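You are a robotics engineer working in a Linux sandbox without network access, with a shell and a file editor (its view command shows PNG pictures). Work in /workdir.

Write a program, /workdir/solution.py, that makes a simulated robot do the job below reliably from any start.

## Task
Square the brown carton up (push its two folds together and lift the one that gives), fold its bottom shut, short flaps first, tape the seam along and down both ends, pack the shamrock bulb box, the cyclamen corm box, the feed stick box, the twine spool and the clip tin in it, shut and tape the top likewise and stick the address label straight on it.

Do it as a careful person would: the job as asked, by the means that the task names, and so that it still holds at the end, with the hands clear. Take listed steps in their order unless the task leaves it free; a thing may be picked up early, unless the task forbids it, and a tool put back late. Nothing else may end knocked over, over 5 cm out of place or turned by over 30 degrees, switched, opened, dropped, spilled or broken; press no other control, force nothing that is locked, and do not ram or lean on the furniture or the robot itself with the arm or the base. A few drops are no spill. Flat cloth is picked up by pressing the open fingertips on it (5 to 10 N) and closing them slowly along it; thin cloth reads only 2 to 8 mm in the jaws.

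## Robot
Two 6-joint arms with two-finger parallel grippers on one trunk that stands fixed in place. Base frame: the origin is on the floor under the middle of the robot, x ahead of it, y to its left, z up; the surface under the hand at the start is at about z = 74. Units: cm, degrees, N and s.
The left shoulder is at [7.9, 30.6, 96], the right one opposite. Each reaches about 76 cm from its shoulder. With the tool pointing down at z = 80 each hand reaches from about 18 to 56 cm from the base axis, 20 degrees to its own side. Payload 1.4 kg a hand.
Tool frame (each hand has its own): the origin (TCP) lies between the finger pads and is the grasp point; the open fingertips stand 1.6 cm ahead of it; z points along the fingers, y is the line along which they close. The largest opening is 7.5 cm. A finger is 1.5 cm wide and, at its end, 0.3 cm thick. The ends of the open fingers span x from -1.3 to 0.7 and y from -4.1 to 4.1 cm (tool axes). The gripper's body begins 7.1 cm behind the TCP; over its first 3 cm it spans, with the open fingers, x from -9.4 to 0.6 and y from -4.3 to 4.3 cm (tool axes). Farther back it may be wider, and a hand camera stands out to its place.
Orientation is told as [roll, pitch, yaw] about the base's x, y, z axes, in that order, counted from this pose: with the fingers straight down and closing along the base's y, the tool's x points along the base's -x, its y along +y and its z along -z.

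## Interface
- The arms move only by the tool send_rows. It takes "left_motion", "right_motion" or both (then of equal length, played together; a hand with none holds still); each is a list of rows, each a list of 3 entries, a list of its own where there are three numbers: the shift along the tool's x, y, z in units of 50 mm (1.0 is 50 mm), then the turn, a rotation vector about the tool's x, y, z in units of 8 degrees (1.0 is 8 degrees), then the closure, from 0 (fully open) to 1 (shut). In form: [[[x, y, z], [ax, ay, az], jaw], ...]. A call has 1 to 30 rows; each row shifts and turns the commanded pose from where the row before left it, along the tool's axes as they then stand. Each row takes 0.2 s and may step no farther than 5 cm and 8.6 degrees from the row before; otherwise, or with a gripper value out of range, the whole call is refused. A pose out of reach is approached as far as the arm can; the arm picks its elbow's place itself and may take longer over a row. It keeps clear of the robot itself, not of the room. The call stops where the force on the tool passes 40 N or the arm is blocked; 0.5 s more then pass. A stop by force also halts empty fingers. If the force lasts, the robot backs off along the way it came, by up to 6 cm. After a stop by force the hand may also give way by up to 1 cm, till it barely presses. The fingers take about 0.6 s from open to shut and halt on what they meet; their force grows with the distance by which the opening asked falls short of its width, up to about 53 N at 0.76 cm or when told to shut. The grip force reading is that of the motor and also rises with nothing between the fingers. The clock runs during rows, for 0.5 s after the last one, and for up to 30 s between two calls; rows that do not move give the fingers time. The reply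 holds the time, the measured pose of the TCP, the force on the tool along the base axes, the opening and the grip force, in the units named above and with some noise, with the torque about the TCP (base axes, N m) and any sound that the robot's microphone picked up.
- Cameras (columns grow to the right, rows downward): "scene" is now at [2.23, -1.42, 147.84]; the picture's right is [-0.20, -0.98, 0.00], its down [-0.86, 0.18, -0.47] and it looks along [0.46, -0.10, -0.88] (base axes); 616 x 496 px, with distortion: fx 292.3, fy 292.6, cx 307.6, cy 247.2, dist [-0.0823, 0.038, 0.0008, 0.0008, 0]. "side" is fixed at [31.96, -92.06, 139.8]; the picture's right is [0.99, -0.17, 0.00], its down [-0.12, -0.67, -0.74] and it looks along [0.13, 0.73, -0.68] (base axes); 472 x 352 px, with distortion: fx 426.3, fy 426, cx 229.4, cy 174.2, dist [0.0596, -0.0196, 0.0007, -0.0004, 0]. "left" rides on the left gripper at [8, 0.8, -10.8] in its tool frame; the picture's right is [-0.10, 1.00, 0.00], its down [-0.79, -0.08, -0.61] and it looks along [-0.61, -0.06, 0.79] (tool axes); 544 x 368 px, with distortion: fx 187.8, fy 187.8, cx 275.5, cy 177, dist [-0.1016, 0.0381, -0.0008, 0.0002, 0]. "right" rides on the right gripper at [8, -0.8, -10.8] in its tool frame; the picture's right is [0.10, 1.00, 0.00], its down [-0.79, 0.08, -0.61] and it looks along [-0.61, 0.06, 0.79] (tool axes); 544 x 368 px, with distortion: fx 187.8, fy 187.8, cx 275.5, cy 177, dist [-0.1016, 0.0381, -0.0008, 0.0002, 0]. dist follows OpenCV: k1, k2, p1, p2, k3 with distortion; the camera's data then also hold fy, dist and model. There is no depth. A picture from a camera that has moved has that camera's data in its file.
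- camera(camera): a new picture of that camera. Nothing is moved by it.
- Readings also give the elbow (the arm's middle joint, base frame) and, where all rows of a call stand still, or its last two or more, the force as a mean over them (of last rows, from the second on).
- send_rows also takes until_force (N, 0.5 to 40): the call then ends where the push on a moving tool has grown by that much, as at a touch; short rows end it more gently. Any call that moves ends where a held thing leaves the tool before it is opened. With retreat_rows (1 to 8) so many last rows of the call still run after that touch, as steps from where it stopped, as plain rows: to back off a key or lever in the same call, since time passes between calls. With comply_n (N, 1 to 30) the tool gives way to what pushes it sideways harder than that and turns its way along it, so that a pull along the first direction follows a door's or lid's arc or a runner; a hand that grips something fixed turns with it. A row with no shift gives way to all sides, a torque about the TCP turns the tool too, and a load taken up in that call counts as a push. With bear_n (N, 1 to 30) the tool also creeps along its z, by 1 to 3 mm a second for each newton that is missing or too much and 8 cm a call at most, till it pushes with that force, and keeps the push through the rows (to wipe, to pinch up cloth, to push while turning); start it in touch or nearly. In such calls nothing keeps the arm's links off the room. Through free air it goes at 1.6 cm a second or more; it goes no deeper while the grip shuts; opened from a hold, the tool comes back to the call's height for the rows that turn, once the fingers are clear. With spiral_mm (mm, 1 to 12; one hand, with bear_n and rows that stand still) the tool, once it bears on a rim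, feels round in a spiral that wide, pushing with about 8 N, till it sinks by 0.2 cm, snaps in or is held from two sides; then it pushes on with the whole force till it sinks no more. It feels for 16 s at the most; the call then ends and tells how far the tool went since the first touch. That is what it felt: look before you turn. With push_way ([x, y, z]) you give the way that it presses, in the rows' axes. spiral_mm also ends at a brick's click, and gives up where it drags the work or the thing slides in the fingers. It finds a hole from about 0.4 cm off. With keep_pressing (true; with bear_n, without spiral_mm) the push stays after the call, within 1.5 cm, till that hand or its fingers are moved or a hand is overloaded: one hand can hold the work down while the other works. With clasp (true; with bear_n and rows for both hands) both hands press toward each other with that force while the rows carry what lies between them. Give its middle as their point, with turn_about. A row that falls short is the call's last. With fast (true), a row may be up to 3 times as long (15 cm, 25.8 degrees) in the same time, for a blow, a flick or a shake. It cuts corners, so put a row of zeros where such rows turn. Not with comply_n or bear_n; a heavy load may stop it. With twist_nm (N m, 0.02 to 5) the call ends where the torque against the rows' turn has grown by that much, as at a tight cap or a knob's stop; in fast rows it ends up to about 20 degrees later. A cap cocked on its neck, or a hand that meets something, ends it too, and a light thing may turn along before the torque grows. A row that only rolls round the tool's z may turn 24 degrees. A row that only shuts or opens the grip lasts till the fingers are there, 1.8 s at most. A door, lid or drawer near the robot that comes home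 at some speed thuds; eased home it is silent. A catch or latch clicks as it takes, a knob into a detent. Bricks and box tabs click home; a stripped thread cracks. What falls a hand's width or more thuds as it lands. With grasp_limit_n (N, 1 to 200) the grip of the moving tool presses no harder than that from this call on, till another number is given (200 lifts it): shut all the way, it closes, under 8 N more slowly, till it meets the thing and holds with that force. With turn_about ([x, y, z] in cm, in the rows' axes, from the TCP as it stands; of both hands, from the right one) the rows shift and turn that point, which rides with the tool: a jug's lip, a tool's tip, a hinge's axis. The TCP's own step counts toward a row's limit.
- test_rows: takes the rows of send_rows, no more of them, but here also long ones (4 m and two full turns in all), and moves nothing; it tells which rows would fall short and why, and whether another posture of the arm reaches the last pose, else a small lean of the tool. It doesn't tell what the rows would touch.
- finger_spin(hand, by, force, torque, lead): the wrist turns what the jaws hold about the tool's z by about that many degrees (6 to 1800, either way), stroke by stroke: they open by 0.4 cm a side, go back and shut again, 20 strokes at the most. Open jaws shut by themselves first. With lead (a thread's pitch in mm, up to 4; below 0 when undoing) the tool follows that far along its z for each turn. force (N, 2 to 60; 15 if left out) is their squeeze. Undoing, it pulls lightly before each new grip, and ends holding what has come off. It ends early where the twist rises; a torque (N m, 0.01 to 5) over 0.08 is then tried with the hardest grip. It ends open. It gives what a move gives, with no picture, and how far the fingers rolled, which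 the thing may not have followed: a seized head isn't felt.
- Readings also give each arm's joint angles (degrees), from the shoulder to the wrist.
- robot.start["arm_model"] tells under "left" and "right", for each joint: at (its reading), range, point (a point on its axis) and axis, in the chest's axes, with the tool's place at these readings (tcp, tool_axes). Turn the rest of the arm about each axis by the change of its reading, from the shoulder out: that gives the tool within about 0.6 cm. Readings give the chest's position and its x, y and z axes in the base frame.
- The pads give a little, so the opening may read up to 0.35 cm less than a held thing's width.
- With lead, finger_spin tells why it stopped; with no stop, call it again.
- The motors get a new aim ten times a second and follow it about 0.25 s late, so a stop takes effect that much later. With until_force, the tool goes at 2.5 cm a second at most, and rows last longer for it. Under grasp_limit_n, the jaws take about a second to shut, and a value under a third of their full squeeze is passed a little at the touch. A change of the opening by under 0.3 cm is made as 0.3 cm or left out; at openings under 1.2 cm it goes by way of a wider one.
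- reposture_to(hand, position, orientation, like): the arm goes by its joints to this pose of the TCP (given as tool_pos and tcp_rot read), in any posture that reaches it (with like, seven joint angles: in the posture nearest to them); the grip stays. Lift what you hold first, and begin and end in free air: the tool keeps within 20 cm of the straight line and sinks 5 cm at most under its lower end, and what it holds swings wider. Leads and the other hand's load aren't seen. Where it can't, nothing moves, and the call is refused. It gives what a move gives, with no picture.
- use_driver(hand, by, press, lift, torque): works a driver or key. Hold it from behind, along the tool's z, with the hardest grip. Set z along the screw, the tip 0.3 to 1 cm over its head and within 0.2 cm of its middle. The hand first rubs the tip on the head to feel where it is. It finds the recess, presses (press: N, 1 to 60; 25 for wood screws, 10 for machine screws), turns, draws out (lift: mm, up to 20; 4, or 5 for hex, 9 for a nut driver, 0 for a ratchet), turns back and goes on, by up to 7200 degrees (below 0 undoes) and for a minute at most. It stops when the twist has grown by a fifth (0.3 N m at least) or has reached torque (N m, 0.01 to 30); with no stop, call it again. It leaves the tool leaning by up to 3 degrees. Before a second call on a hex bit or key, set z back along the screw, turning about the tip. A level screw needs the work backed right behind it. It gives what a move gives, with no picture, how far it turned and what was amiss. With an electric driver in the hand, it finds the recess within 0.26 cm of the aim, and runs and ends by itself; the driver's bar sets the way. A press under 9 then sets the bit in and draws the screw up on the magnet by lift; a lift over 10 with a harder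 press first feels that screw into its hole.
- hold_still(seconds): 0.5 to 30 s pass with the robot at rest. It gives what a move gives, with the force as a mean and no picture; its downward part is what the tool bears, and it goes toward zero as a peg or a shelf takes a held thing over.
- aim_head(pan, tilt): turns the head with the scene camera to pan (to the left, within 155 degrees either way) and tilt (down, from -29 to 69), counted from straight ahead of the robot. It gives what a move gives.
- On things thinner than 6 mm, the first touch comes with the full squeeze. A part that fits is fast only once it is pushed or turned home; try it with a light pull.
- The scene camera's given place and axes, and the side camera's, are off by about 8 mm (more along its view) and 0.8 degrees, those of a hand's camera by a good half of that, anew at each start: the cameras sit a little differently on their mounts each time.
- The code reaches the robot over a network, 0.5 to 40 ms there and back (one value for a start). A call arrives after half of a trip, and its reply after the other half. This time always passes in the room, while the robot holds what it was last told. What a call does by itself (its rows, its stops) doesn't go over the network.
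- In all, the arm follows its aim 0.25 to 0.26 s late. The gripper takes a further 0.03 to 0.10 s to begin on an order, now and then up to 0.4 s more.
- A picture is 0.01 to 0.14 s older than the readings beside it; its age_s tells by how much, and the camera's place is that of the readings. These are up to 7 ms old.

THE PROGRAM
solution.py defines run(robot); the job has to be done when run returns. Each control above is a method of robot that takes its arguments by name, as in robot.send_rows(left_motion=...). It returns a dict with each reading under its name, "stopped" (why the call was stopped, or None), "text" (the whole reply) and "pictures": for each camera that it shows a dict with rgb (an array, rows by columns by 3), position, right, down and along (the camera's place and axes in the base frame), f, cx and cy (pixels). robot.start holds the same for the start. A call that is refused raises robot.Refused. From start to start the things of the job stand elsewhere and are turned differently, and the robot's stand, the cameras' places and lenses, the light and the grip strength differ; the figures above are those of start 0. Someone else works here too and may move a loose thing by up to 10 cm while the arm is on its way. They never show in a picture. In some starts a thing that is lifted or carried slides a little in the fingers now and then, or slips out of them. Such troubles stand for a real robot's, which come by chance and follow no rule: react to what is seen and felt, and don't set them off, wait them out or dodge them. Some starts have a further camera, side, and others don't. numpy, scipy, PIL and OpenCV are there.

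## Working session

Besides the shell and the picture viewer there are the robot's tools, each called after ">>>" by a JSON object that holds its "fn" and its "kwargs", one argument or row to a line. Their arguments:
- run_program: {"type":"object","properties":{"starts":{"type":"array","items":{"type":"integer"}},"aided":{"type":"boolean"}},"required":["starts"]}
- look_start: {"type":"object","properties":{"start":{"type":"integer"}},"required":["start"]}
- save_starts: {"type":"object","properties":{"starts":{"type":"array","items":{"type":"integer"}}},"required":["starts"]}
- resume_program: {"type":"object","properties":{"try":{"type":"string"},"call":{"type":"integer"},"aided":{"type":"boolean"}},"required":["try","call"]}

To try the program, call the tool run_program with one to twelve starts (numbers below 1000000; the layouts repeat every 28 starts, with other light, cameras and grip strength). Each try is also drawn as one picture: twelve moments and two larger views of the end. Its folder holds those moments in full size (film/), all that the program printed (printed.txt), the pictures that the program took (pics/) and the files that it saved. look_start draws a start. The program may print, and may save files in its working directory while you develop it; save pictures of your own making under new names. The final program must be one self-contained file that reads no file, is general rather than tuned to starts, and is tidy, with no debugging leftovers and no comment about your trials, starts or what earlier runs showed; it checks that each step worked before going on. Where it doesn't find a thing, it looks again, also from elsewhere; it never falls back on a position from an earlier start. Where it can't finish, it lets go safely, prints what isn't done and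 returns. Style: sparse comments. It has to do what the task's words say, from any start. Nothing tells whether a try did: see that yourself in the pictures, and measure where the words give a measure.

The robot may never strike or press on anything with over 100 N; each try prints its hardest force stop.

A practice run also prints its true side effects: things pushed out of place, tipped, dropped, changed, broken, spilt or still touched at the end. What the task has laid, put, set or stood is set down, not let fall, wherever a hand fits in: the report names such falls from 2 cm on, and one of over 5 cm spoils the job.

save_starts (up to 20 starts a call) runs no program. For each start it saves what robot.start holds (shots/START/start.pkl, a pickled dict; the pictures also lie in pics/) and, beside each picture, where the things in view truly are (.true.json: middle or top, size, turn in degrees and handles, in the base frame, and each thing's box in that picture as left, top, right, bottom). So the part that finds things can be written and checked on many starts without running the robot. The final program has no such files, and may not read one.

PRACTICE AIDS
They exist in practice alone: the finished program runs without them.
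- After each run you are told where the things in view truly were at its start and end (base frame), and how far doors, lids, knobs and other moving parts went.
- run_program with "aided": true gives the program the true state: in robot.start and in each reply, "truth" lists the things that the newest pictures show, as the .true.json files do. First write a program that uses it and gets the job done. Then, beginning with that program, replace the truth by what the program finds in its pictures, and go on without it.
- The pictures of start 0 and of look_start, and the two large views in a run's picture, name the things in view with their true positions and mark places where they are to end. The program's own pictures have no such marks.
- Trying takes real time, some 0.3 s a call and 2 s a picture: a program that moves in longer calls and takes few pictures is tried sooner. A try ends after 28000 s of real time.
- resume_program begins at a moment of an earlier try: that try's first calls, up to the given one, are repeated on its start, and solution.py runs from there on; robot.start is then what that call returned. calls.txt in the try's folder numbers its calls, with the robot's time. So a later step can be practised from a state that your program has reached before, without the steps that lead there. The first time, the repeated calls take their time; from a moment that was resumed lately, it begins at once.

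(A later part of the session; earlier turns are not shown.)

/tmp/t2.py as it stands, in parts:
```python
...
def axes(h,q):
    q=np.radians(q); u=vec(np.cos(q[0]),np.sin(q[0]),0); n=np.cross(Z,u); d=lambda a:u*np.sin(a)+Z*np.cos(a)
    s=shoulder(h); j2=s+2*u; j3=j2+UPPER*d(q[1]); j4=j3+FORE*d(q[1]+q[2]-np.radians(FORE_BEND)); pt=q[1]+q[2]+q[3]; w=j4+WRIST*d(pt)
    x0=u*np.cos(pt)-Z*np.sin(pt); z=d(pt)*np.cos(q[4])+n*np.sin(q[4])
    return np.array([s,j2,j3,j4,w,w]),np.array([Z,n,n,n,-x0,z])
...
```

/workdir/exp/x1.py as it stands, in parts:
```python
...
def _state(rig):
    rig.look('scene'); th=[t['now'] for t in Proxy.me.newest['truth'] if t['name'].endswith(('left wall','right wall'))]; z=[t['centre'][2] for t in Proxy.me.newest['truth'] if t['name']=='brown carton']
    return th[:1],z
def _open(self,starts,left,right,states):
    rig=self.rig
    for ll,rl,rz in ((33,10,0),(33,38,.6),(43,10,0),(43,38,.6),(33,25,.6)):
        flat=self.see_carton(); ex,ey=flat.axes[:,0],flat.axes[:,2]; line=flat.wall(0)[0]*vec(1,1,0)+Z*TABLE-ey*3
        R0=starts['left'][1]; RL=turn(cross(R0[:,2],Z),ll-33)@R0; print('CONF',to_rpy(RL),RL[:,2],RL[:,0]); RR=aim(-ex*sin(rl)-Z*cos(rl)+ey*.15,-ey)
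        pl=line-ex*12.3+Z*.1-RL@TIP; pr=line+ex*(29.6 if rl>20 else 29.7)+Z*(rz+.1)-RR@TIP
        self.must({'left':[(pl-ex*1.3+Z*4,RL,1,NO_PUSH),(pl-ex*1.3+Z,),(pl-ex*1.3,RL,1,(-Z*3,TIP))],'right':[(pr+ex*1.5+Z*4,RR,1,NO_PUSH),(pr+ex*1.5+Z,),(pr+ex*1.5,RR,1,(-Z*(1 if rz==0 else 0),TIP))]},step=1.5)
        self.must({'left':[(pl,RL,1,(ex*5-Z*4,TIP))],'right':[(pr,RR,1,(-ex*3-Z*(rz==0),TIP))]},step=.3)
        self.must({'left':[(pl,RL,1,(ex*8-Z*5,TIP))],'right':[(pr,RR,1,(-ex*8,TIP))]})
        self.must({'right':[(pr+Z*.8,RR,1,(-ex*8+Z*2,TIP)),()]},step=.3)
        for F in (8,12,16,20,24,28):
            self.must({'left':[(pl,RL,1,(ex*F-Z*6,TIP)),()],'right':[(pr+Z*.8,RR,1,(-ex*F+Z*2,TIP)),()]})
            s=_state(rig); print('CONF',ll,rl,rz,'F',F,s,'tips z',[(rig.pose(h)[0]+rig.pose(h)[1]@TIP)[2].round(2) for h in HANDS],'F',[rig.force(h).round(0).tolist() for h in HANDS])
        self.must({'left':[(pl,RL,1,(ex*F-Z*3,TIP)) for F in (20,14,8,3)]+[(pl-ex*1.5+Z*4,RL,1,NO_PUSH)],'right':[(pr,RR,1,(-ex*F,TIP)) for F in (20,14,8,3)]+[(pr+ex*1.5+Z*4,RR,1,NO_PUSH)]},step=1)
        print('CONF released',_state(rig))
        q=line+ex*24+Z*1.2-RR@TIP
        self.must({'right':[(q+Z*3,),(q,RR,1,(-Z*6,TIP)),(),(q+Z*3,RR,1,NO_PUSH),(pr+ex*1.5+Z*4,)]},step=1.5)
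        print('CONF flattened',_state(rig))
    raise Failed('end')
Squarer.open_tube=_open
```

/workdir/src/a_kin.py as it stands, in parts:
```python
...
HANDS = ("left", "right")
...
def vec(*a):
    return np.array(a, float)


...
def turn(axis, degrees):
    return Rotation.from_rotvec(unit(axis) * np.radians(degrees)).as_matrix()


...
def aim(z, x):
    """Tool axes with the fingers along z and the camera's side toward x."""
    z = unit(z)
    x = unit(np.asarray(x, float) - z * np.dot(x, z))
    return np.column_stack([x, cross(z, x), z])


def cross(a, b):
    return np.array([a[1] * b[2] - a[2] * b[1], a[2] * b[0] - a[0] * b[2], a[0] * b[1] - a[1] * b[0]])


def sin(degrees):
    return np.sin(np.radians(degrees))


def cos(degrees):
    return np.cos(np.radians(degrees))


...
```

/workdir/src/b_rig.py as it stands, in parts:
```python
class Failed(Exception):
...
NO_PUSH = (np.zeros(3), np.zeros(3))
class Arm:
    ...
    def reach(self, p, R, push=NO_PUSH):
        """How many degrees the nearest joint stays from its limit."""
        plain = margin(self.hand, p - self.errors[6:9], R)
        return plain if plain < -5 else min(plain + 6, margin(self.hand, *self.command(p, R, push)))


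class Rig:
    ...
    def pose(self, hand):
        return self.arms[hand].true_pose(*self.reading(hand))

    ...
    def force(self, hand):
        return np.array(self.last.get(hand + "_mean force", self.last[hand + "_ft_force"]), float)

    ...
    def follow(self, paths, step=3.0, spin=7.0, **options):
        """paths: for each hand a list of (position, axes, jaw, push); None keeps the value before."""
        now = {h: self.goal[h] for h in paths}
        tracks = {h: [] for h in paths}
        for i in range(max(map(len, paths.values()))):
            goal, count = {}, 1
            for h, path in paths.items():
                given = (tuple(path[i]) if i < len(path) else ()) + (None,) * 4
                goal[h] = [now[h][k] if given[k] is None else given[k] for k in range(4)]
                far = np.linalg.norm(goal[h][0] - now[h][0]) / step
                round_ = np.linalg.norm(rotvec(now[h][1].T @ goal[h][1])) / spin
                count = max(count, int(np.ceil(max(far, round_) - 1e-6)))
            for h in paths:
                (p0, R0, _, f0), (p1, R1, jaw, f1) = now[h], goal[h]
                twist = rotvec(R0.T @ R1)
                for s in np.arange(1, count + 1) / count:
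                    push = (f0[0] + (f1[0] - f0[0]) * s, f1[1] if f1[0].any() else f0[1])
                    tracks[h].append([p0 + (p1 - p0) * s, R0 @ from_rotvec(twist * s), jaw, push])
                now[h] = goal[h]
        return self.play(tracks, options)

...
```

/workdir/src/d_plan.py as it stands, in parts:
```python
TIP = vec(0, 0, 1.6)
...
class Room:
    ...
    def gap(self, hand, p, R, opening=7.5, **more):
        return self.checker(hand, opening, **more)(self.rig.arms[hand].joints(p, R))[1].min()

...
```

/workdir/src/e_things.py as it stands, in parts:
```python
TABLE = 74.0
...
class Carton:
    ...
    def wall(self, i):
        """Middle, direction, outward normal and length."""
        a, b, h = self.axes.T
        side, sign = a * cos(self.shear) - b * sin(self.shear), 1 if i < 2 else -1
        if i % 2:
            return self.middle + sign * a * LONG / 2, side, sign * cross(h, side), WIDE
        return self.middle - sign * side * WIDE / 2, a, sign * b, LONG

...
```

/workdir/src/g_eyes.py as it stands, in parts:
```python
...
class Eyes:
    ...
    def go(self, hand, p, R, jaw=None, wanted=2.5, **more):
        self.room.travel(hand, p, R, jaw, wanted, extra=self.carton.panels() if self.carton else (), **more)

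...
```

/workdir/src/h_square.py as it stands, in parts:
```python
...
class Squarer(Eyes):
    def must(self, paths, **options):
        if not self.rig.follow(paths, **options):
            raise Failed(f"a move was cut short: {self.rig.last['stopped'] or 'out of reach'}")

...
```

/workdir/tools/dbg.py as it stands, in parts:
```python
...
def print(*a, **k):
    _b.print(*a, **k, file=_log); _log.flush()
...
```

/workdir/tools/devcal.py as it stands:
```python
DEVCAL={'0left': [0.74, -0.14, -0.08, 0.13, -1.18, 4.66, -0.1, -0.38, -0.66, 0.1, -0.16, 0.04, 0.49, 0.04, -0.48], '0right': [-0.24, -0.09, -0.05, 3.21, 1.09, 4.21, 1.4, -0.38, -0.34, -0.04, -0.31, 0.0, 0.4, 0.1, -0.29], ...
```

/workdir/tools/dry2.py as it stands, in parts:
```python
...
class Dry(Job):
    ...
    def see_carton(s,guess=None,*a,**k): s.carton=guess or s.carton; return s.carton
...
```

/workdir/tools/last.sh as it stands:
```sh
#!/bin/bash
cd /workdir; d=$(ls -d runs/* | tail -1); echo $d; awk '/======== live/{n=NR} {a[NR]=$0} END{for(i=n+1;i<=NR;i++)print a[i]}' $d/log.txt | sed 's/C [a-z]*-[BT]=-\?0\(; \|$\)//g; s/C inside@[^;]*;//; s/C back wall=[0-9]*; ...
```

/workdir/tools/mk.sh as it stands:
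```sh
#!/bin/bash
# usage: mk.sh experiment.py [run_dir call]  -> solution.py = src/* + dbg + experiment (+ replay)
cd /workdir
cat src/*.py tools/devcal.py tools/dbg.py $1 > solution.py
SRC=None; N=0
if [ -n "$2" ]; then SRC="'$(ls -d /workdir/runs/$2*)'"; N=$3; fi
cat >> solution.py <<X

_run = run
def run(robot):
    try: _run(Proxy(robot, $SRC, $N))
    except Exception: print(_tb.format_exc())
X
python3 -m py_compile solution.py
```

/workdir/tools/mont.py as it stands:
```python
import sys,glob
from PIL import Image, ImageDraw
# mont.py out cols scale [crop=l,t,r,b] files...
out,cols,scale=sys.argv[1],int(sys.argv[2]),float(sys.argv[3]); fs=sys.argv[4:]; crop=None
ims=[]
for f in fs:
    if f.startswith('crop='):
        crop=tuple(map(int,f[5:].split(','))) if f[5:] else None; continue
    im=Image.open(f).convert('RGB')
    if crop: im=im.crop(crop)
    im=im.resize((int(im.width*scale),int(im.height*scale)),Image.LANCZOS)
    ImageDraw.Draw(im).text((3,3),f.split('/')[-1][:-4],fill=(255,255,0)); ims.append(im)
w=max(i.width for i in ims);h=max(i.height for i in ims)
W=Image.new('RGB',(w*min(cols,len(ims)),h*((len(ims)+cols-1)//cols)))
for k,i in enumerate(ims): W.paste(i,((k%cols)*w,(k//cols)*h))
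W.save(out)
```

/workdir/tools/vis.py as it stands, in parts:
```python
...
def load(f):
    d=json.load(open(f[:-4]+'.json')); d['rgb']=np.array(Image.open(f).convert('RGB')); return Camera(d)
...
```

```bash
cd /workdir; tools/last.sh | grep "CONF\|>>\|Error\|Failed\|!!" | cut -c1-200 | sed 's/np.float64//g'
```

```text
CONF [-33.     0.    65.01] [ 0.49 -0.23 -0.84] [-0.42 -0.91 -0.  ]
CONF 33 10 0 F 8 ([2.0], []) tips z [(74.02), (74.78)] F [[-4.0, 10.0, 8.0], [1.0, -7.0, -2.0]]
CONF 33 10 0 F 12 ([2.0], []) tips z [(74.09), (75.16)] F [[-1.0, 12.0, 6.0], [2.0, -11.0, -0.0]]
CONF 33 10 0 F 16 ([2.0], []) tips z [(74.16), (75.26)] F [[-0.0, 16.0, 7.0], [1.0, -16.0, 0.0]]
CONF 33 10 0 F 20 ([2.0], []) tips z [(74.28), (75.26)] F [[3.0, 18.0, 4.0], [-5.0, -16.0, 1.0]]
CONF 33 10 0 F 24 ([2.0], []) tips z [(74.32), (75.25)] F [[-1.0, 23.0, 5.0], [0.0, -22.0, -0.0]]
CONF 33 10 0 F 28 ([2.0], []) tips z [(74.39), (75.33)] F [[-2.0, 28.0, 6.0], [2.0, -26.0, 0.0]]
CONF released ([2.0], [])
CONF flattened ([2.0], [])
CONF [-33.     0.    65.01] [ 0.49 -0.23 -0.84] [-0.42 -0.91 -0.  ]
CONF 33 38 0.6 F 8 ([2.0], []) tips z [(74.08), (77.22)] F [[-1.0, 2.0, 4.0], [2.0, 0.0, -0.0]]
CONF 33 38 0.6 F 12 ([2.0], []) tips z [(74.77), (78.33)] F [[-0.0, -0.0, 0.0], [-0.0, 0.0, 0.0]]
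CONF 33 38 0.6 F 16 ([2.0], []) tips z [(75.86), (79.3)] F [[-1.0, 1.0, 1.0], [4.0, -4.0, -1.0]]
CONF 33 38 0.6 F 20 ([2.0], []) tips z [(77.14), (80.09)] F [[0.0, 0.0, 0.0], [1.0, 1.0, 0.0]]
CONF 33 38 0.6 F 24 ([2.0], []) tips z [(78.56), (81.12)] F [[1.0, -1.0, 0.0], [4.0, -4.0, -2.0]]
CONF 33 38 0.6 F 28 ([2.0], []) tips z [(79.88), (82.17)] F [[-0.0, 0.0, -0.0], [3.0, -1.0, -1.0]]
CONF released ([2.0], [])
CONF flattened ([2.0], [])
CONF [-43.     0.    65.01] [ 0.62 -0.29 -0.73] [-0.42 -0.91 -0.  ]
     >> #105 stopped in row 4 (left hand): the force on the tool passed its limit at 40 N (the readings are from after the stop); the commanded pose is now the measured one stopped in row 4 (left hand
    raise Failed(f"a move was cut short: {self.rig.last['stopped'] or 'out of reach'}")
<run_path>.Failed: a move was cut short: stopped in row 4 (left hand): the force on the tool passed its limit at 40 N (the readings are from after the stop); the commanded pose is now the measured one
```

```bash
cd /workdir; tools/last.sh | sed -n 4,34p | grep -v CONF | cut -c1-200; cat > /tmp/u.py <<'E'
import pickle,glob,sys
f=open(sorted(glob.glob('runs/*'))[-1]+'/rec.pkl','rb'); R=[]
try:
    while 1: R.append(pickle.load(f))
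except EOFError: pass
for n in range(int(sys.argv[1]),min(len(R),int(sys.argv[2]))):
    if R[n][0]=='camera': print(n,[(t['name'][13:],t.get('pivot',t.get('centre')),t.get('now')) for t in R[n][2]['truth'] if t['name'].endswith(('wall','carton'))])
E
python3 /tmp/u.py 60 92
```

```text
#61 SEE square<open_up carton [ 49.7 -15.5  74.5] way -90.1 shear 2
     carton [ 49.5 -15.   74.7] moved[-0.2  0.5  0.2] turned[0. 0. 0.] shear 2 flaps [[0, 0, 0, 0], [0, 0, 0, 0]] (7 parts, res 0.3)
#62 148s square<open_up | l p[45.4  7.7 75.3] e[-0.6  0.5 -0.1] a2 F[-4.  3. 12.] o0.0 | r p[ 46.4 -38.3  75.7] e[-0. -0.  0.] a0 F[-1.  0. -0.] o0.0
#63 150s square<open_up | l p[45.3  6.  75.4] e[-0.6  0.1 -0. ] a1 F[-1.  6.  5.] o0.0 | r p[ 46.2 -36.4  75.5] e[-0.2  0.4 -0.1] a1 F[ 2. -4.  1.] o0.0
#64 150s square<open_up | l p[45.3  5.9 75.4] e[-0.6  0.  -0. ] a2 F[-2.  7.  5.] o0.0 | r p[ 46.2 -36.2  75.5] e[-0.2  0.6 -0.1] a2 F[-3. -7.  0.] o0.0
#65 152s square<open_up | r p[ 46.3 -36.2  76.3] e[-0.1  0.6 -0.1] a1 F[-1. -7. -2.] o0.0
#66 153s square<open_up | l p[45.3  5.8 75.4] e[-0.6 -0.  -0.1] a1 F[-4. 10.  8.] o0.0 | r p[ 46.3 -36.2  76.3] e[-0.1  0.6 -0.1] a1 F[ 1. -7. -2.] o0.0
#68 154s square<open_up | l p[45.3  5.7 75.4] e[-0.6 -0.2  0. ] a1 F[-1. 12.  6.] o0.0 | r p[ 46.5 -36.1  76.7] e[0.1 0.7 0.3] a2 F[  2. -11.  -0.] o0.0
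#70 155s square<open_up | l p[45.3  5.6 75.5] e[-0.6 -0.3  0.1] a2 F[-0. 16.  7.] o0.0 | r p[ 46.6 -35.9  76.8] e[0.2 0.9 0.4] a2 F[  1. -16.   0.] o0.0
#72 156s square<open_up | l p[45.3  5.4 75.6] e[-0.7 -0.5  0.2] a2 F[ 3. 18.  4.] o0.0 | r p[ 46.5 -35.8  76.8] e[0.1 1.  0.3] a2 F[ -5. -16.   1.] o0.0
#74 157s square<open_up | l p[45.2  5.3 75.7] e[-0.7 -0.6  0.2] a2 F[-1. 23.  5.] o0.0 | r p[ 46.6 -35.7  76.8] e[0.2 1.1 0.3] a3 F[  0. -22.  -0.] o0.0
#76 158s square<open_up | l p[45.2  5.1 75.7] e[-0.7 -0.7  0.3] a2 F[-2. 28.  6.] o0.0 | r p[ 46.6 -35.6  76.9] e[0.2 1.2 0.4] a3 F[  2. -26.   0.] o0.0
#78 160s square<open_up | l p[45.9  7.4 79.2] e[-0.1  0.1 -0.2] a0 F[ 0. -0. -1.] o0.0 | r p[ 46.2 -38.1  79.2] e[-0.2  0.1 -0.4] a1 F[-2.  2. -1.] o0.0
#80 164s square<open_up | r p[ 46.5 -38.3  79.8] e[ 0.1 -0.   0.2] a1 F[-5.  2. -0.] o0.0
#82 SEE square<open_up carton [ 49.7 -15.5  74.5] way -91.4 shear 2
     carton [ 49.6 -15.1  74.8] moved[-0.1  0.4  0.3] turned[ 0. -0. -0.] shear 2 flaps [[0, 0, 0, 0], [0, 0, 0, 0]] (8 parts, res 0.3)
#83 166s square<open_up | l p[45.8  7.6 75.3] e[-0.6  0.4 -0.1] a2 F[-0.  0.  6.] o0.0 | r p[ 46.1 -39.   76.6] e[ 0.2 -0.1  0.6] a0 F[ 3. -1.  2.] o0.0
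#84 168s square<open_up | l p[44.7  4.9 75.4] e[-1.7 -1.  -0. ] a4 F[-2.  2.  4.] o0.0 | r p[ 45.6 -36.3  76.4] e[-0.3  1.1  0.4] a3 F[-1.  1.  1.] o0.0
#85 168s square<open_up | l p[44.2  3.5 75.5] e[-2.2 -2.3  0. ] a7 F[-7.  7.  8.] o0.0 | r p[ 45.2 -33.8  77.3] e[-0.7  3.5  1.4] a8 F[ 4. -2. -2.] o0.0
#86 170s square<open_up | r p[ 45.2 -33.5  78.3] e[-0.7  3.8  1.6] a9 F[ 1.  0. -0.] o0.0
#87 171s square<open_up | l p[44.2  3.5 75.4] e[-2.2 -2.3 -0. ] a7 F[-1.  2.  4.] o0.0 | r p[ 45.2 -33.5  78.3] e[-0.7  3.8  1.6] a9 F[ 2.  0. -0.] o0.0
60 [('', [49.5, -6.5, 74.2], None), ('left wall', [49.5, -11.5, 75.0], 2.0), ('right wall', [49.5, -18.5, 74.3], 2.0), ('back wall', [49.5, -35.5, 75.0], 178.0)]
61 [('left wall', [49.5, -11.5, 75.0], 2.0), ('back wall', [49.5, -35.5, 75.0], 178.0)]
67 [('left wall', [49.8, -11.6, 75.3], 2.0), ('back wall', [49.6, -35.6, 75.7], 178.0)]
69 [('left wall', [49.9, -11.6, 75.5], 2.0), ('back wall', [49.8, -35.6, 76.1], 178.0)]
71 [('left wall', [49.9, -11.6, 75.5], 2.0), ('back wall', [49.9, -35.5, 76.2], 178.0)]
73 [('left wall', [49.9, -11.6, 75.5], 2.0), ('back wall', [49.9, -35.5, 76.2], 178.0)]
75 [('left wall', [49.9, -11.5, 75.5], 2.0), ('back wall', [49.9, -35.5, 76.2], 178.0)]
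77 [('left wall', [49.9, -11.5, 75.5], 2.0), ('back wall', [50.0, -35.5, 76.3], 178.0)]
79 [('left wall', [49.6, -11.6, 75.0], 2.0), ('back wall', [49.2, -35.6, 75.0], 178.0)]
81 [('left wall', [49.6, -11.6, 75.0], 2.0), ('back wall', [49.1, -35.6, 75.0], 178.0)]
82 [('left wall', [49.6, -11.6, 75.0], 2.0), ('back wall', [49.1, -35.6, 75.0], 178.0)]
88 [('back wall', [51.1, -38.0, 75.0], 178.0), ('left wall', [49.4, -14.0, 75.0], 2.0)]
90 [('back wall', [52.7, -39.5, 74.6], 178.0), ('left wall', [49.3, -15.8, 75.1], 2.0)]
```

```bash
cd /workdir; python3 - <<'E'
s=open('exp/x1.py').read()
i=s.index("def _open")
s=s[:i]+'''
def _open(self,starts,left,right,states):
    rig=self.rig; ex=states[0].axes[:,0]; ey=states[0].axes[:,2]
    def ys(a,l): d=turn(Z,a)@ex; return aim(d*sin(l)-Z*cos(l),-cross(Z,d))
    def xs(l,b): return turn(ex,b)@aim(ex*sin(l)-Z*cos(l),ex)
    for tag,RL in (('y50 33',ys(50,33)),('y50 43',ys(50,43)),('y65 45',ys(65,45)),('x15 0',xs(15,0)),('x22 0',xs(22,0)),('x10 -20',xs(10,-20)),('x15 -20',xs(15,-20)),('x10 20',xs(10,20)),('x8 0',xs(8,0))):
        flat=self.see_carton(); ex,ey=flat.axes[:,0],flat.axes[:,2]; line=flat.wall(0)[0]*vec(1,1,0)+Z*TABLE-ey*3
        RR=aim(-ex*sin(10)-Z*cos(10)+ey*.15,-ey)
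        pl=line-ex*12.7+Z*.1-RL@TIP; pr=line+ex*29.7+Z*.1-RR@TIP
        g=self.room.gap('left',pl-ex*1.3,RL,0,skip=('table',),other=()); m=rig.arms['left'].reach(pl,RL)
        print('CONF',tag,'gap',round(g,1),'reach',round(m),RL[:,2])
        if g<.5 or m<2: continue
        self.go('left',pl-ex*1.3+Z*4,RL,1,1.5)
        self.must({'left':[(pl-ex*1.3+Z*4,RL,1,NO_PUSH),(pl-ex*1.3+Z,),(pl-ex*1.3,RL,1,(-Z*3,TIP))],'right':[(pr+ex*1.5+Z*4,RR,1,NO_PUSH),(pr+ex*1.5+Z,),(pr+ex*1.5,RR,1,(-Z,TIP))]},step=1.5)
        self.must({'left':[(pl,RL,1,(ex*5-Z*4,TIP))],'right':[(pr,RR,1,(-ex*3-Z,TIP))]},step=.3)
        self.must({'left':[(pl,RL,1,(ex*8-Z*5,TIP))],'right':[(pr,RR,1,(-ex*8,TIP))]})
        self.must({'right':[(pr+Z*1.3,RR,1,(-ex*8+Z*2,TIP)),()]},step=.3)
        for F in (10,16,24):
            self.must({'left':[(pl,RL,1,(ex*F-Z*6,TIP)),()],'right':[(pr+Z*1.3,RR,1,(-ex*F+Z*2,TIP)),()]})
            s=_state(rig); print('CONF    F',F,s,'tips z',[(rig.pose(h)[0]+rig.pose(h)[1]@TIP)[2].round(2) for h in HANDS],'F',[rig.force(h).round(0).tolist() for h in HANDS])
        self.must({'left':[(pl,RL,1,(ex*F-Z*3,TIP)) for F in (20,14,8,3)]+[(pl-ex*1.5+Z*4,RL,1,NO_PUSH)],'right':[(pr,RR,1,(-ex*F,TIP)) for F in (20,14,8,3)]+[(pr+ex*1.5+Z*4,RR,1,NO_PUSH)]},step=1)
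        s=_state(rig); print('CONF released',s)
    raise Failed('end')
Squarer.open_tube=_open
'''
open('exp/x1.py','w').write(s)
E
tools/mk.sh exp/x1.py 058 60
```

```text
(no output)
```

>>> {"fn": "resume_program", "kwargs": {
  "try": "058_start4",
  "call": 60,
  "aided": true
}}

```text
start 4: the program ran to its end; ended at 151 s after 4 calls; force stops 1, the hardest at 40 N; side effects: none; picture: runs/061_start4/film.png
truly, at the start (base frame, cm): brown carton middle [49.5, -6.5, 74.2], turned -90.0 degrees; shamrock bulb box middle [50.2, 33.1, 76.0], turned 86.0 degrees; brown carton inside top [45.0, -6.5, 82.8], turned -90.0 degrees; cyclamen corm box middle [58.4, 27.0, 76.0], turned 121.0 degrees; feed stick box middle [41.2, 25.3, 75.2], turned 130.0 degrees; twine spool middle [69.4, 27.5, 75.9], turned 145.0 degrees; clip tin middle [39.6, 13.8, 75.5], turned -174.0 degrees; address label middle [59.0, 14.0, 81.5], turned -90.0 degrees; brown carton front bottom flap middle [40.1, -6.5, 74.2], turned to 0.0 degrees (shut 90.0, open 0.0); brown carton left bottom flap middle [40.5, -3.0, 74.9], turned to 0.0 degrees (shut 90.0, open 0.0); brown carton back bottom flap middle [40.1, -23.5, 75.2], turned to 0.0 degrees (shut 90.0, open 0.0); brown carton left wall middle [49.5, -3.0, 74.9], turned to 2.0 degrees (shut 90.0, open 0.0); brown carton right bottom flap middle [40.5, -27.0, 74.5], turned to -0.0 degrees (shut 90.0, open 0.0); brown carton back wall middle [49.5, -23.5, 75.2], turned to 178.0 degrees (shut 90.0, open 0.0); spider plantlet middle [49.9, 73.3, 79.8], turned 90.0 degrees; brown carton right wall middle [49.5, -27.0, 74.5], turned to 2.0 degrees (shut 90.0, open 0.0)
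truly, at the end (base frame, cm): shamrock bulb box middle [50.2, 33.1, 76.0], turned 86.0 degrees; brown carton inside top [45.0, -6.5, 82.8], turned -90.0 degrees; cyclamen corm box middle [58.4, 27.0, 76.0], turned 121.0 degrees; feed stick box middle [41.2, 25.3, 75.2], turned 130.0 degrees; twine spool middle [69.4, 27.5, 75.9], turned 145.0 degrees; clip tin middle [33.7, 18.6, 75.5], turned 6.0 degrees; address label middle [59.0, 14.0, 81.5], turned -90.0 degrees; brown carton right bottom flap middle [40.5, -27.0, 74.5], turned to -0.0 degrees (shut 90.0, open 0.0); brown carton left wall middle [49.5, -3.0, 74.9], turned to 2.0 degrees (shut 90.0, open 0.0); brown carton left bottom flap middle [40.5, -3.0, 74.9], turned to 0.0 degrees (shut 90.0, open 0.0); red tape gun middle [50.4, -49.1, 76.9], turned 10.0 degrees; brown carton back wall middle [49.5, -23.5, 75.2], turned to 178.0 degrees (shut 90.0, open 0.0); brown carton back bottom flap middle [40.1, -23.5, 75.2], turned to 0.0 degrees (shut 90.0, open 0.0); brown carton front bottom flap middle [40.1, -6.5, 74.2], turned to 0.0 degrees (shut 90.0, open 0.0); brown carton right top flap middle [58.5, -27.0, 74.5], turned to -0.0 degrees (shut 90.0, open 0.0); brown carton left top flap middle [58.5, -3.0, 74.9], turned to 0.0 degrees (shut 90.0, open 0.0)
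truly, parts that move: brown carton front bottom flap turns from 90 (shut) to 0 (open) degrees: 0 at the start, 0 to 0 on the way, 0 at the end; brown carton left bottom flap turns from 90 (shut) to 0 (open) degrees: 0 at the start, 0 to 0 on the way, 0 at the end; brown carton back bottom flap turns from 90 (shut) to 0 (open) degrees: 0 at the start, 0 to 0 on the way, 0 at the end; brown carton left wall turns from 90 (shut) to 0 (open) degrees: 2 at the start, 2 to 2 on the way, 2 at the end; brown carton right bottom flap turns from 90 (shut) to 0 (open) degrees: -0 at the start, -0 to -0 on the way, -0 at the end; brown carton back wall turns from 90 (shut) to 0 (open) degrees: 178 at the start, 178 to 178 on the way, 178 at the end; brown carton right wall turns from 90 (shut) to 0 (open) degrees: 2 at the start, 2 to 2 on the way, 2 at the end; brown carton right top flap turns from 90 (shut) to 0 (open) degrees: -0 at the start, -0 to -0 on the way, -0 at the end
```

```bash
cd /workdir; tools/last.sh | grep "CONF\|>>\|Error\|Failed\|!!" | cut -c1-200 | sed 's/np.float64//g'
```

```text
CONF y50 33 gap 1.6 reach 45 [ 0.42 -0.35 -0.84]
     >> #64 stopped in row 5 (left hand): the force on the tool passed its limit at 40 N (the readings are from after the stop); the commanded pose is now the measured one stopped in row 5 (left hand)
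    raise Failed(f"a move was cut short: {self.rig.last['stopped'] or 'out of reach'}")
<run_path>.Failed: a move was cut short: stopped in row 5 (left hand): the force on the tool passed its limit at 40 N (the readings are from after the stop); the commanded pose is now the measured one
```

```bash
cd /workdir; tools/last.sh | sed -n 6,12p | cut -c1-230;  python3 /tmp/t.py 64 | head -24; ls runs/061*/film; python3 tools/mont.py v/a.png 2 1.0 crop=0,0,616,496 $(ls runs/061*/film/* | tail -2)
```

```text
CONF y50 33 gap 1.6 reach 45 [ 0.42 -0.35 -0.84]
#62 148s go<square | l p[45.9  7.9 79.5] e[-0.1  0.1  0. ] a0 F[-1.  0.  2.] o0.0
#63 150s square<open_up | l p[45.5  8.2 75.3] e[-0.6  0.5 -0.1] a1 F[-2.  1.  7.] o0.0 | r p[ 46.4 -38.3  75.7] e[-0. -0.  0.] a0 F[ 0. -0.  1.] o0.0
     >> #64 stopped in row 5 (left hand): the force on the tool passed its limit at 40 N (the readings are from after the stop); the commanded pose is now the measured one stopped in row 5 (left hand): the force on the tool passed
#64 151s square<open_up | l p[45.4  7.4 75.5] e[-0.6  1.   0.1] a1 F[ 1. -0.  0.] o0.0 | r p[ 46.2 -37.2  75.5] e[-0.2 -0.4 -0.2] a1 F[-0.  1.  1.] o0.0
Traceback (most recent call last):
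  File "solution.py", line 2034, in run
left_motion [[ 0.11 -0.08  0.02  0.07  0.1   0.03  1.  ]
 [ 0.11 -0.08  0.02  0.07  0.1   0.03  1.  ]
 [ 0.11 -0.08  0.02  0.07  0.1   0.03  1.  ]
 [ 0.11 -0.08  0.02  0.07  0.1   0.03  1.  ]
 [ 0.11 -0.08  0.02  0.07  0.1   0.03  1.  ]]
right_motion [[ 0.01  0.12  0.02 -0.08  0.02  0.    1.  ]
 [ 0.01  0.12  0.02 -0.08  0.02  0.    1.  ]
 [ 0.01  0.12  0.02 -0.08  0.02  0.    1.  ]
 [ 0.01  0.12  0.02 -0.08  0.02  0.    1.  ]
 [ 0.01  0.12  0.02 -0.08  0.02  0.    1.  ]]
clock: 151.0
left_tool_pos: [45.23, 7.41, 75.99]
left_tcp_rot: [-33.9, 2.2, 48.0]
left_ft_force: [0.6, -0.2, 0.5]
left_torque: [0.01, -0.05, 0.02]
left_opening: 0.0
left_gripper_force: 0.1
left_joint angles: [19.7, 40.0, 0.0, 117.2, -8.6, 76.0, 72.2]
left_elbow: [23.89, 23.6, 116.2]
right_tool_pos: [46.22, -36.61, 75.57]
right_tcp_rot: [10.9, -7.1, -0.3]
right_ft_force: [-0.2, 0.7, 0.8]
right_torque: [-0.02, 0.02, -0.01]
right_opening: 0.0
00_145s.png
01_145s.png
02_145s.png
03_145s.png
04_145s.png
05_145s.png
06_146s.png
07_146s.png
08_146s.png
09_146s.png
10_151s.png
11_151s.png
```

View /workdir/v/a.png

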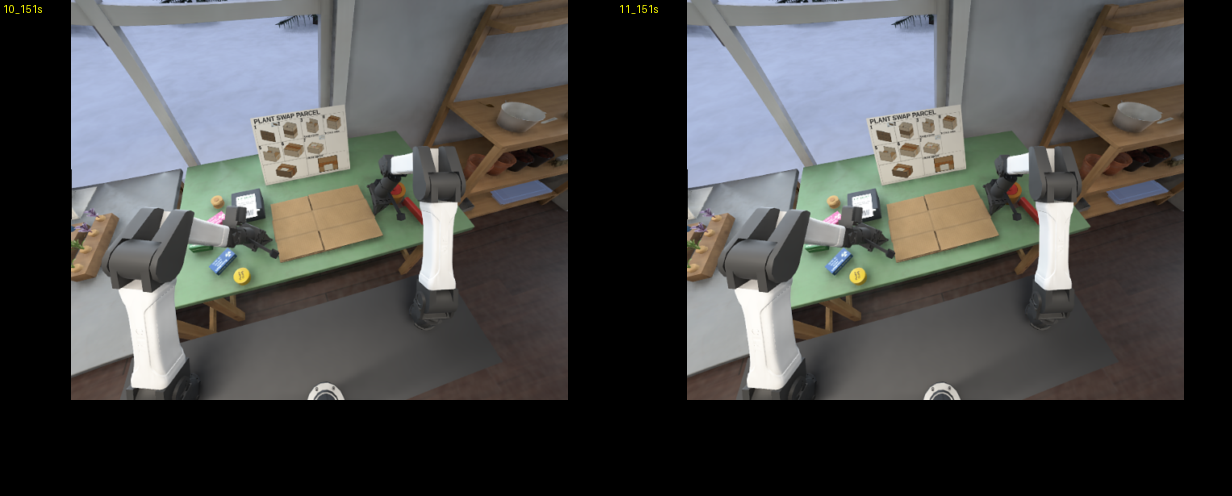

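```bash
cd /workdir; python3 - <<'E'
s=open('exp/x1.py').read()
i=s.index("        self.go('left',pl-ex*1.3")
s=s[:i]+'''        pl=pl-ex*.9; pr=pr-ex*1.0
        self.go('left',pl+Z*4,RL,1,1.5)
        self.must({'left':[(pl+Z*4,RL,1,NO_PUSH),(pl+Z,),(pl,RL,1,(-Z*3,TIP))],'right':[(pr+ex*2.5+Z*4,RR,1,NO_PUSH),(pr+ex*2.5+Z,),(pr+ex*2.5,RR,1,(-Z,TIP))]},step=1.5)
        self.must({'right':[(pr,RR,1,(-ex*4-Z,TIP))]},step=.3)
        self.must({'left':[(pl,RL,1,(ex*F-Z*4,TIP)) for F in (2,4,6,8)],'right':[(pr,RR,1,(-ex*F,TIP)) for F in (5,7,8,9)]})
        self.must({'right':[(pr+Z*1.3,RR,1,(-ex*9+Z*2,TIP)),()]},step=.3)
        for F in (12,18,24):
            self.must({'left':[(pl,RL,1,(ex*(F-k-1)-Z*5,TIP)) for k in (2,0,0)],'right':[(pr+Z*1.3,RR,1,(-ex*(F-k)+Z*2,TIP)) for k in (2,0,0)]})
            s=_state(rig); print('CONF    F',F,s,'tips z',[(rig.pose(h)[0]+rig.pose(h)[1]@TIP)[2].round(2) for h in HANDS],'F',[rig.force(h).round(0).tolist() for h in HANDS])
        self.must({'left':[(pl,RL,1,(ex*F-Z*3,TIP)) for F in (18,12,6,1)]+[(pl-ex*.5+Z*4,RL,1,NO_PUSH)],'right':[(pr,RR,1,(-ex*F,TIP)) for F in (20,14,8,3)]+[(pr+ex*2.5+Z*4,RR,1,NO_PUSH)]},step=1)
        s=_state(rig); print('CONF released',s)
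        q=line+ex*20+Z*1.1-RR@TIP
        self.must({'right':[(q+Z*3,),(q,RR,1,(-Z*5,TIP)),(q+ex*1.3,RR,1,(ex*2-Z*5,TIP)),(q+ex*1.3+Z*3,RR,1,NO_PUSH),(pr+ex*3.5+Z*4,)]},step=1.5)
    raise Failed('end')
Squarer.open_tube=_open
'''
open('exp/x1.py','w').write(s)
E
tools/mk.sh exp/x1.py 058 60
```

```text
(no output)
```

>>> {"fn": "resume_program", "kwargs": {
  "try": "058_start4",
  "call": 60,
  "aided": true
}}

```text
start 4: the program ran to its end; ended at 150 s after 3 calls; force stops 1, the hardest at 40 N; side effects: none; picture: runs/062_start4/film.png
truly, at the start (base frame, cm): brown carton middle [49.5, -6.5, 74.2], turned -90.0 degrees; shamrock bulb box middle [50.2, 33.1, 76.0], turned 86.0 degrees; brown carton inside top [45.0, -6.5, 82.8], turned -90.0 degrees; cyclamen corm box middle [58.4, 27.0, 76.0], turned 121.0 degrees; feed stick box middle [41.2, 25.3, 75.2], turned 130.0 degrees; twine spool middle [69.4, 27.5, 75.9], turned 145.0 degrees; clip tin middle [39.6, 13.8, 75.5], turned -174.0 degrees; address label middle [59.0, 14.0, 81.5], turned -90.0 degrees; brown carton front bottom flap middle [40.1, -6.5, 74.2], turned to 0.0 degrees (shut 90.0, open 0.0); brown carton left bottom flap middle [40.5, -3.0, 74.9], turned to 0.0 degrees (shut 90.0, open 0.0); brown carton back bottom flap middle [40.1, -23.5, 75.2], turned to 0.0 degrees (shut 90.0, open 0.0); brown carton left wall middle [49.5, -3.0, 74.9], turned to 2.0 degrees (shut 90.0, open 0.0); brown carton right bottom flap middle [40.5, -27.0, 74.5], turned to -0.0 degrees (shut 90.0, open 0.0); brown carton back wall middle [49.5, -23.5, 75.2], turned to 178.0 degrees (shut 90.0, open 0.0); spider plantlet middle [49.9, 73.3, 79.8], turned 90.0 degrees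; brown carton right wall middle [49.5, -27.0, 74.5], turned to 2.0 degrees (shut 90.0, open 0.0)
truly, at the end (base frame, cm): shamrock bulb box middle [50.2, 33.1, 76.0], turned 86.0 degrees; brown carton inside top [45.0, -6.5, 82.8], turned -90.0 degrees; cyclamen corm box middle [58.4, 27.0, 76.0], turned 121.0 degrees; feed stick box middle [41.2, 25.3, 75.2], turned 130.0 degrees; twine spool middle [69.4, 27.5, 75.9], turned 145.0 degrees; clip tin middle [33.7, 18.6, 75.5], turned 6.0 degrees; address label middle [59.0, 14.0, 81.5], turned -90.0 degrees; brown carton right wall middle [49.5, -27.0, 74.5], turned to 2.0 degrees (shut 90.0, open 0.0); brown carton left wall middle [49.5, -3.0, 74.9], turned to 2.0 degrees (shut 90.0, open 0.0); brown carton left bottom flap middle [40.5, -3.0, 74.9], turned to 0.0 degrees (shut 90.0, open 0.0); red tape gun middle [50.4, -49.1, 76.9], turned 10.0 degrees; brown carton right bottom flap middle [40.5, -27.0, 74.5], turned to -0.0 degrees (shut 90.0, open 0.0); brown carton back wall middle [49.5, -23.5, 75.2], turned to 178.0 degrees (shut 90.0, open 0.0); brown carton front bottom flap middle [40.1, -6.5, 74.2], turned to 0.0 degrees (shut 90.0, open 0.0); brown carton back bottom flap middle [40.1, -23.5, 75.2], turned to 0.0 degrees (shut 90.0, open 0.0); brown carton right top flap middle [58.5, -27.0, 74.5], turned to -0.0 degrees (shut 90.0, open 0.0)
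truly, parts that move: brown carton front bottom flap turns from 90 (shut) to 0 (open) degrees: 0 at the start, 0 to 0 on the way, 0 at the end; brown carton left bottom flap turns from 90 (shut) to 0 (open) degrees: 0 at the start, 0 to 0 on the way, 0 at the end; brown carton back bottom flap turns from 90 (shut) to 0 (open) degrees: 0 at the start, 0 to 0 on the way, 0 at the end; brown carton left wall turns from 90 (shut) to 0 (open) degrees: 2 at the start, 2 to 2 on the way, 2 at the end; brown carton right bottom flap turns from 90 (shut) to 0 (open) degrees: -0 at the start, -0 to -0 on the way, -0 at the end; brown carton back wall turns from 90 (shut) to 0 (open) degrees: 178 at the start, 178 to 178 on the way, 178 at the end; brown carton right wall turns from 90 (shut) to 0 (open) degrees: 2 at the start, 2 to 2 on the way, 2 at the end; brown carton right top flap turns from 90 (shut) to 0 (open) degrees: -0 at the start, -0 to -0 on the way, -0 at the end
```

```bash
cd /workdir; tools/last.sh | grep "CONF\|>>\|Error\|Failed\|!!" | cut -c1-200 | sed 's/np.float64//g'
```

```text
CONF y50 33 gap 1.6 reach 45 [ 0.42 -0.35 -0.84]
     >> #63 stopped in row 6 (left hand): the force on the tool passed its limit at 40 N (the readings are from after the stop); the commanded pose is now the measured one stopped in row 6 (left hand)
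    raise Failed(f"a move was cut short: {self.rig.last['stopped'] or 'out of reach'}")
<run_path>.Failed: a move was cut short: stopped in row 6 (left hand): the force on the tool passed its limit at 40 N (the readings are from after the stop); the commanded pose is now the measured one
```

```bash
cd /workdir; tools/last.sh | sed -n 7,9p | cut -c1-230;  python3 /tmp/t.py 63 | head -24; grep -h "passed its limit" runs/0[0-5]*/log.txt | wc -l; grep -h -o "F\[[^]]*\]" runs/05[0-7]*/log.txt | tr -d 'F[]' | awk '{m=sqrt($1*$1+$2*$2+$3*$3); if(m>20)print}' | head
```

```text
#62 148s go<square | l p[45.9  7.6 79.5] e[-0.1  0.2  0. ] a0 F[-2.  0.  2.] o0.0
     >> #63 stopped in row 6 (left hand): the force on the tool passed its limit at 40 N (the readings are from after the stop); the commanded pose is now the measured one stopped in row 6 (left hand): the force on the tool passed
#63 150s square<open_up | l p[45.6  7.7 75.6] e[-0.4  0.4  0.1] a1 F[-0. -0.  0.] o0.0 | r p[ 46.3 -38.5  76.1] e[-0.1 -0.2  0.4] a1 F[ 2. -0. -1.] o0.0
left_motion [[ 0.    0.    0.    0.    0.    0.    1.  ]
 [-0.   -0.   -0.    0.   -0.    0.    1.  ]
 [ 0.    0.    0.    0.    0.    0.    1.  ]
 [-0.01  0.17  0.25 -0.    0.   -0.    1.  ]
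 [-0.01  0.17  0.25  0.   -0.    0.    1.  ]
 [ 0.04  0.51  0.24 -0.45  0.   -0.05  1.  ]]
right_motion [[ 0.07 -0.05  0.24 -0.01  0.42  0.01  1.  ]
 [ 0.06 -0.05  0.24 -0.01  0.42  0.01  1.  ]
 [ 0.04 -0.05  0.25 -0.01  0.42  0.01  1.  ]
 [ 0.04 -0.05  0.29  0.    0.   -0.    1.  ]
 [ 0.04 -0.05  0.29  0.    0.    0.    1.  ]
 [ 0.07 -0.04  0.24  0.01  0.04  0.    1.  ]]
clock: 149.8
left_tool_pos: [45.44, 7.71, 76.01]
left_tcp_rot: [-33.8, 1.8, 48.3]
left_ft_force: [-0.3, -0.3, 0.3]
left_torque: [-0.01, -0.01, 0.01]
left_opening: 0.0
left_gripper_force: 0.0
left_joint angles: [19.3, 40.0, 0.0, 117.1, -8.3, 76.4, 72.0]
left_elbow: [23.89, 23.69, 116.21]
right_tool_pos: [46.38, -37.88, 76.15]
right_tcp_rot: [10.3, -7.5, -0.7]
right_ft_force: [2.3, -0.3, -0.9]
3
```

```bash
cd /workdir; python3 - <<'E'
s=open('src/b_rig.py').read()
s=s.replace("far = np.linalg.norm(goal[h][0] - now[h][0]) / step","far = max(np.linalg.norm(goal[h][0] - now[h][0]), np.linalg.norm(goal[h][0] - now[h][0] + 0.4 * (goal[h][3][0] - now[h][3][0]))) / step")
open('src/b_rig.py','w').write(s)
s=open('exp/x1.py').read()
s=s.replace("""(pl+Z,),(pl,RL,1,(-Z*3,TIP))],'right':[(pr+ex*2.5+Z*4,RR,1,NO_PUSH),(pr+ex*2.5+Z,),(pr+ex*2.5,RR,1,(-Z,TIP))]},step=1.5)""",
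"""(pl+Z,)],'right':[(pr+ex*2.5+Z*4,RR,1,NO_PUSH),(pr+ex*2.5+Z,)]},step=1.5)
        self.must({'left':[(pl,RL,1,(-Z*3,TIP))],'right':[(pr+ex*2.5,RR,1,(-Z,TIP))]},step=.3)""")
s=s.replace("for k in (2,0,0)]})","for k in (2,0,0)]},step=.6)").replace("for F in (5,7,8,9)]})","for F in (5,7,8,9)]},step=.5)")
open('exp/x1.py','w').write(s)
E
tools/mk.sh exp/x1.py 058 60
```

```text
(no output)
```

>>> {"fn": "resume_program", "kwargs": {
  "try": "058_start4",
  "call": 60,
  "aided": true
}}

```text
start 4: the program ran to its end; ended at 287 s after 84 calls; force stops 0; side effects: none; picture: runs/063_start4/film.png
truly, at the start (base frame, cm): brown carton middle [49.5, -6.5, 74.2], turned -90.0 degrees; shamrock bulb box middle [50.2, 33.1, 76.0], turned 86.0 degrees; brown carton inside top [45.0, -6.5, 82.8], turned -90.0 degrees; cyclamen corm box middle [58.4, 27.0, 76.0], turned 121.0 degrees; feed stick box middle [41.2, 25.3, 75.2], turned 130.0 degrees; twine spool middle [69.4, 27.5, 75.9], turned 145.0 degrees; clip tin middle [39.6, 13.8, 75.5], turned -174.0 degrees; address label middle [59.0, 14.0, 81.5], turned -90.0 degrees; brown carton front bottom flap middle [40.1, -6.5, 74.2], turned to 0.0 degrees (shut 90.0, open 0.0); brown carton left bottom flap middle [40.5, -3.0, 74.9], turned to 0.0 degrees (shut 90.0, open 0.0); brown carton back bottom flap middle [40.1, -23.5, 75.2], turned to 0.0 degrees (shut 90.0, open 0.0); brown carton left wall middle [49.5, -3.0, 74.9], turned to 2.0 degrees (shut 90.0, open 0.0); brown carton right bottom flap middle [40.5, -27.0, 74.5], turned to -0.0 degrees (shut 90.0, open 0.0); brown carton back wall middle [49.5, -23.5, 75.2], turned to 178.0 degrees (shut 90.0, open 0.0); spider plantlet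 middle [49.9, 73.3, 79.8], turned 90.0 degrees; brown carton right wall middle [49.5, -27.0, 74.5], turned to 2.0 degrees (shut 90.0, open 0.0)
truly, at the end (base frame, cm): shamrock bulb box middle [50.2, 33.1, 76.0], turned 86.0 degrees; brown carton inside top [46.1, -3.6, 82.8], turned -94.0 degrees; cyclamen corm box middle [58.4, 27.0, 76.0], turned 121.0 degrees; feed stick box middle [41.2, 25.3, 75.2], turned 130.0 degrees; twine spool middle [69.4, 27.5, 75.9], turned 145.0 degrees; clip tin middle [33.7, 18.6, 75.5], turned 6.0 degrees; address label middle [59.0, 14.0, 81.5], turned -90.0 degrees; brown carton left wall middle [50.8, -0.4, 74.9], turned to 2.0 degrees (shut 90.0, open 0.0); brown carton left bottom flap middle [41.8, 0.2, 74.9], turned to 0.0 degrees (shut 90.0, open 0.0); brown carton right wall middle [49.1, -24.4, 74.5], turned to 2.0 degrees (shut 90.0, open 0.0); brown carton right bottom flap middle [40.1, -23.7, 74.5], turned to 0.0 degrees (shut 90.0, open 0.0); label feeder middle [61.6, 14.0, 77.7], turned -90.0 degrees; red tape gun middle [50.4, -49.1, 76.9], turned 10.0 degrees; brown carton back wall middle [49.3, -20.9, 75.2], turned to 178.0 degrees (shut 90.0, open 0.0); brown carton front bottom flap middle [41.2, -3.2, 74.2], turned to 0.1 degrees (shut 90.0, open 0.0); brown carton right top flap middle [58.0, -25.0, 74.5], turned to 0.0 degrees (shut 90.0, open 0.0)
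truly, parts that move: brown carton front bottom flap turns from 90 (shut) to 0 (open) degrees: 0 at the start, 0 to 0.2 on the way, 0.1 at the end; brown carton left bottom flap turns from 90 (shut) to 0 (open) degrees: 0 at the start, 0 to 0 on the way, 0 at the end; brown carton back bottom flap turns from 90 (shut) to 0 (open) degrees: 0 at the start, 0 to 0 on the way, 0 at the end; brown carton left wall turns from 90 (shut) to 0 (open) degrees: 2 at the start, 2 to 8.8 on the way, 2 at the end; brown carton right bottom flap turns from 90 (shut) to 0 (open) degrees: -0 at the start, -0 to -0 on the way, 0 at the end; brown carton back wall turns from 90 (shut) to 0 (open) degrees: 178 at the start, 171.2 to 178 on the way, 178 at the end; brown carton right wall turns from 90 (shut) to 0 (open) degrees: 2 at the start, 2 to 2 on the way, 2 at the end; brown carton right top flap turns from 90 (shut) to 0 (open) degrees: -0 at the start, -0 to -0 on the way, 0 at the end
```

```bash
cd /workdir; tools/last.sh | grep "CONF\|>>\|Error\|Failed\|!!" | cut -c1-200 | sed 's/np.float64//g'
```

```text
CONF y50 33 gap 1.6 reach 45 [ 0.42 -0.35 -0.84]
CONF    F 12 ([2.0], []) tips z [(74.11), (75.78)] F [[-3.0, 11.0, 7.0], [2.0, -10.0, -1.0]]
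CONF    F 18 ([2.0], []) tips z [(74.18), (75.81)] F [[-1.0, 16.0, 6.0], [0.0, -17.0, -0.0]]
CONF    F 24 ([2.0], []) tips z [(74.27), (75.96)] F [[-2.0, 22.0, 7.0], [0.0, -21.0, 1.0]]
CONF released ([2.0], [])
CONF y50 43 gap 2.0 reach 45 [ 0.52 -0.44 -0.73]
CONF    F 12 ([2.0], []) tips z [(74.08), (75.77)] F [[-1.0, 10.0, 4.0], [-1.0, -11.0, -1.0]]
CONF    F 18 ([2.0], []) tips z [(74.15), (75.83)] F [[-0.0, 15.0, 4.0], [1.0, -16.0, 0.0]]
CONF    F 24 ([8.8], []) tips z [(74.25), (76.07)] F [[-1.0, 22.0, 5.0], [2.0, -23.0, 1.0]]
CONF released ([2.0], [])
CONF y65 45 gap 0.8 reach 31 [ 0.64 -0.3  -0.71]
CONF    F 12 ([2.0], []) tips z [(74.03), (75.56)] F [[-0.0, 11.0, 4.0], [1.0, -10.0, -0.0]]
CONF    F 18 ([2.0], []) tips z [(74.16), (75.68)] F [[-1.0, 16.0, 4.0], [4.0, -16.0, -1.0]]
CONF    F 24 ([8.4], []) tips z [(74.22), (75.96)] F [[1.0, 20.0, 4.0], [3.0, -22.0, -0.0]]
CONF released ([2.0], [])
CONF x15 0 gap 0.7 reach 11 [ 0.   -0.26 -0.97]
CONF    F 12 ([2.0], []) tips z [(74.22), (75.49)] F [[0.0, 9.0, 6.0], [0.0, -10.0, -1.0]]
CONF    F 18 ([2.0], []) tips z [(74.32), (75.62)] F [[0.0, 16.0, 4.0], [-1.0, -17.0, -1.0]]
CONF    F 24 ([2.0], []) tips z [(74.38), (75.72)] F [[2.0, 21.0, 6.0], [-1.0, -22.0, 1.0]]
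CONF released ([2.0], [])
CONF x22 0 gap 0.2 reach 15 [ 0.   -0.37 -0.93]
CONF x10 -20 gap -2.0 reach 9 [-0.34 -0.17 -0.93]
CONF x15 -20 gap -2.0 reach 14 [-0.33 -0.26 -0.91]
CONF x10 20 gap 1.7 reach 10 [ 0.34 -0.17 -0.93]
CONF    F 12 ([2.0], []) tips z [(74.2), (75.43)] F [[2.0, 7.0, 2.0], [-0.0, -13.0, -1.0]]
CONF    F 18 ([2.0], []) tips z [(74.25), (75.64)] F [[0.0, 13.0, 4.0], [1.0, -18.0, -2.0]]
CONF    F 24 ([2.0], []) tips z [(74.33), (75.66)] F [[1.0, 20.0, 4.0], [-2.0, -23.0, -0.0]]
CONF released ([2.0], [])
CONF x8 0 gap 0.0 reach 11 [ 0.   -0.14 -0.99]
    raise Failed('end')
<run_path>.Failed: end
```

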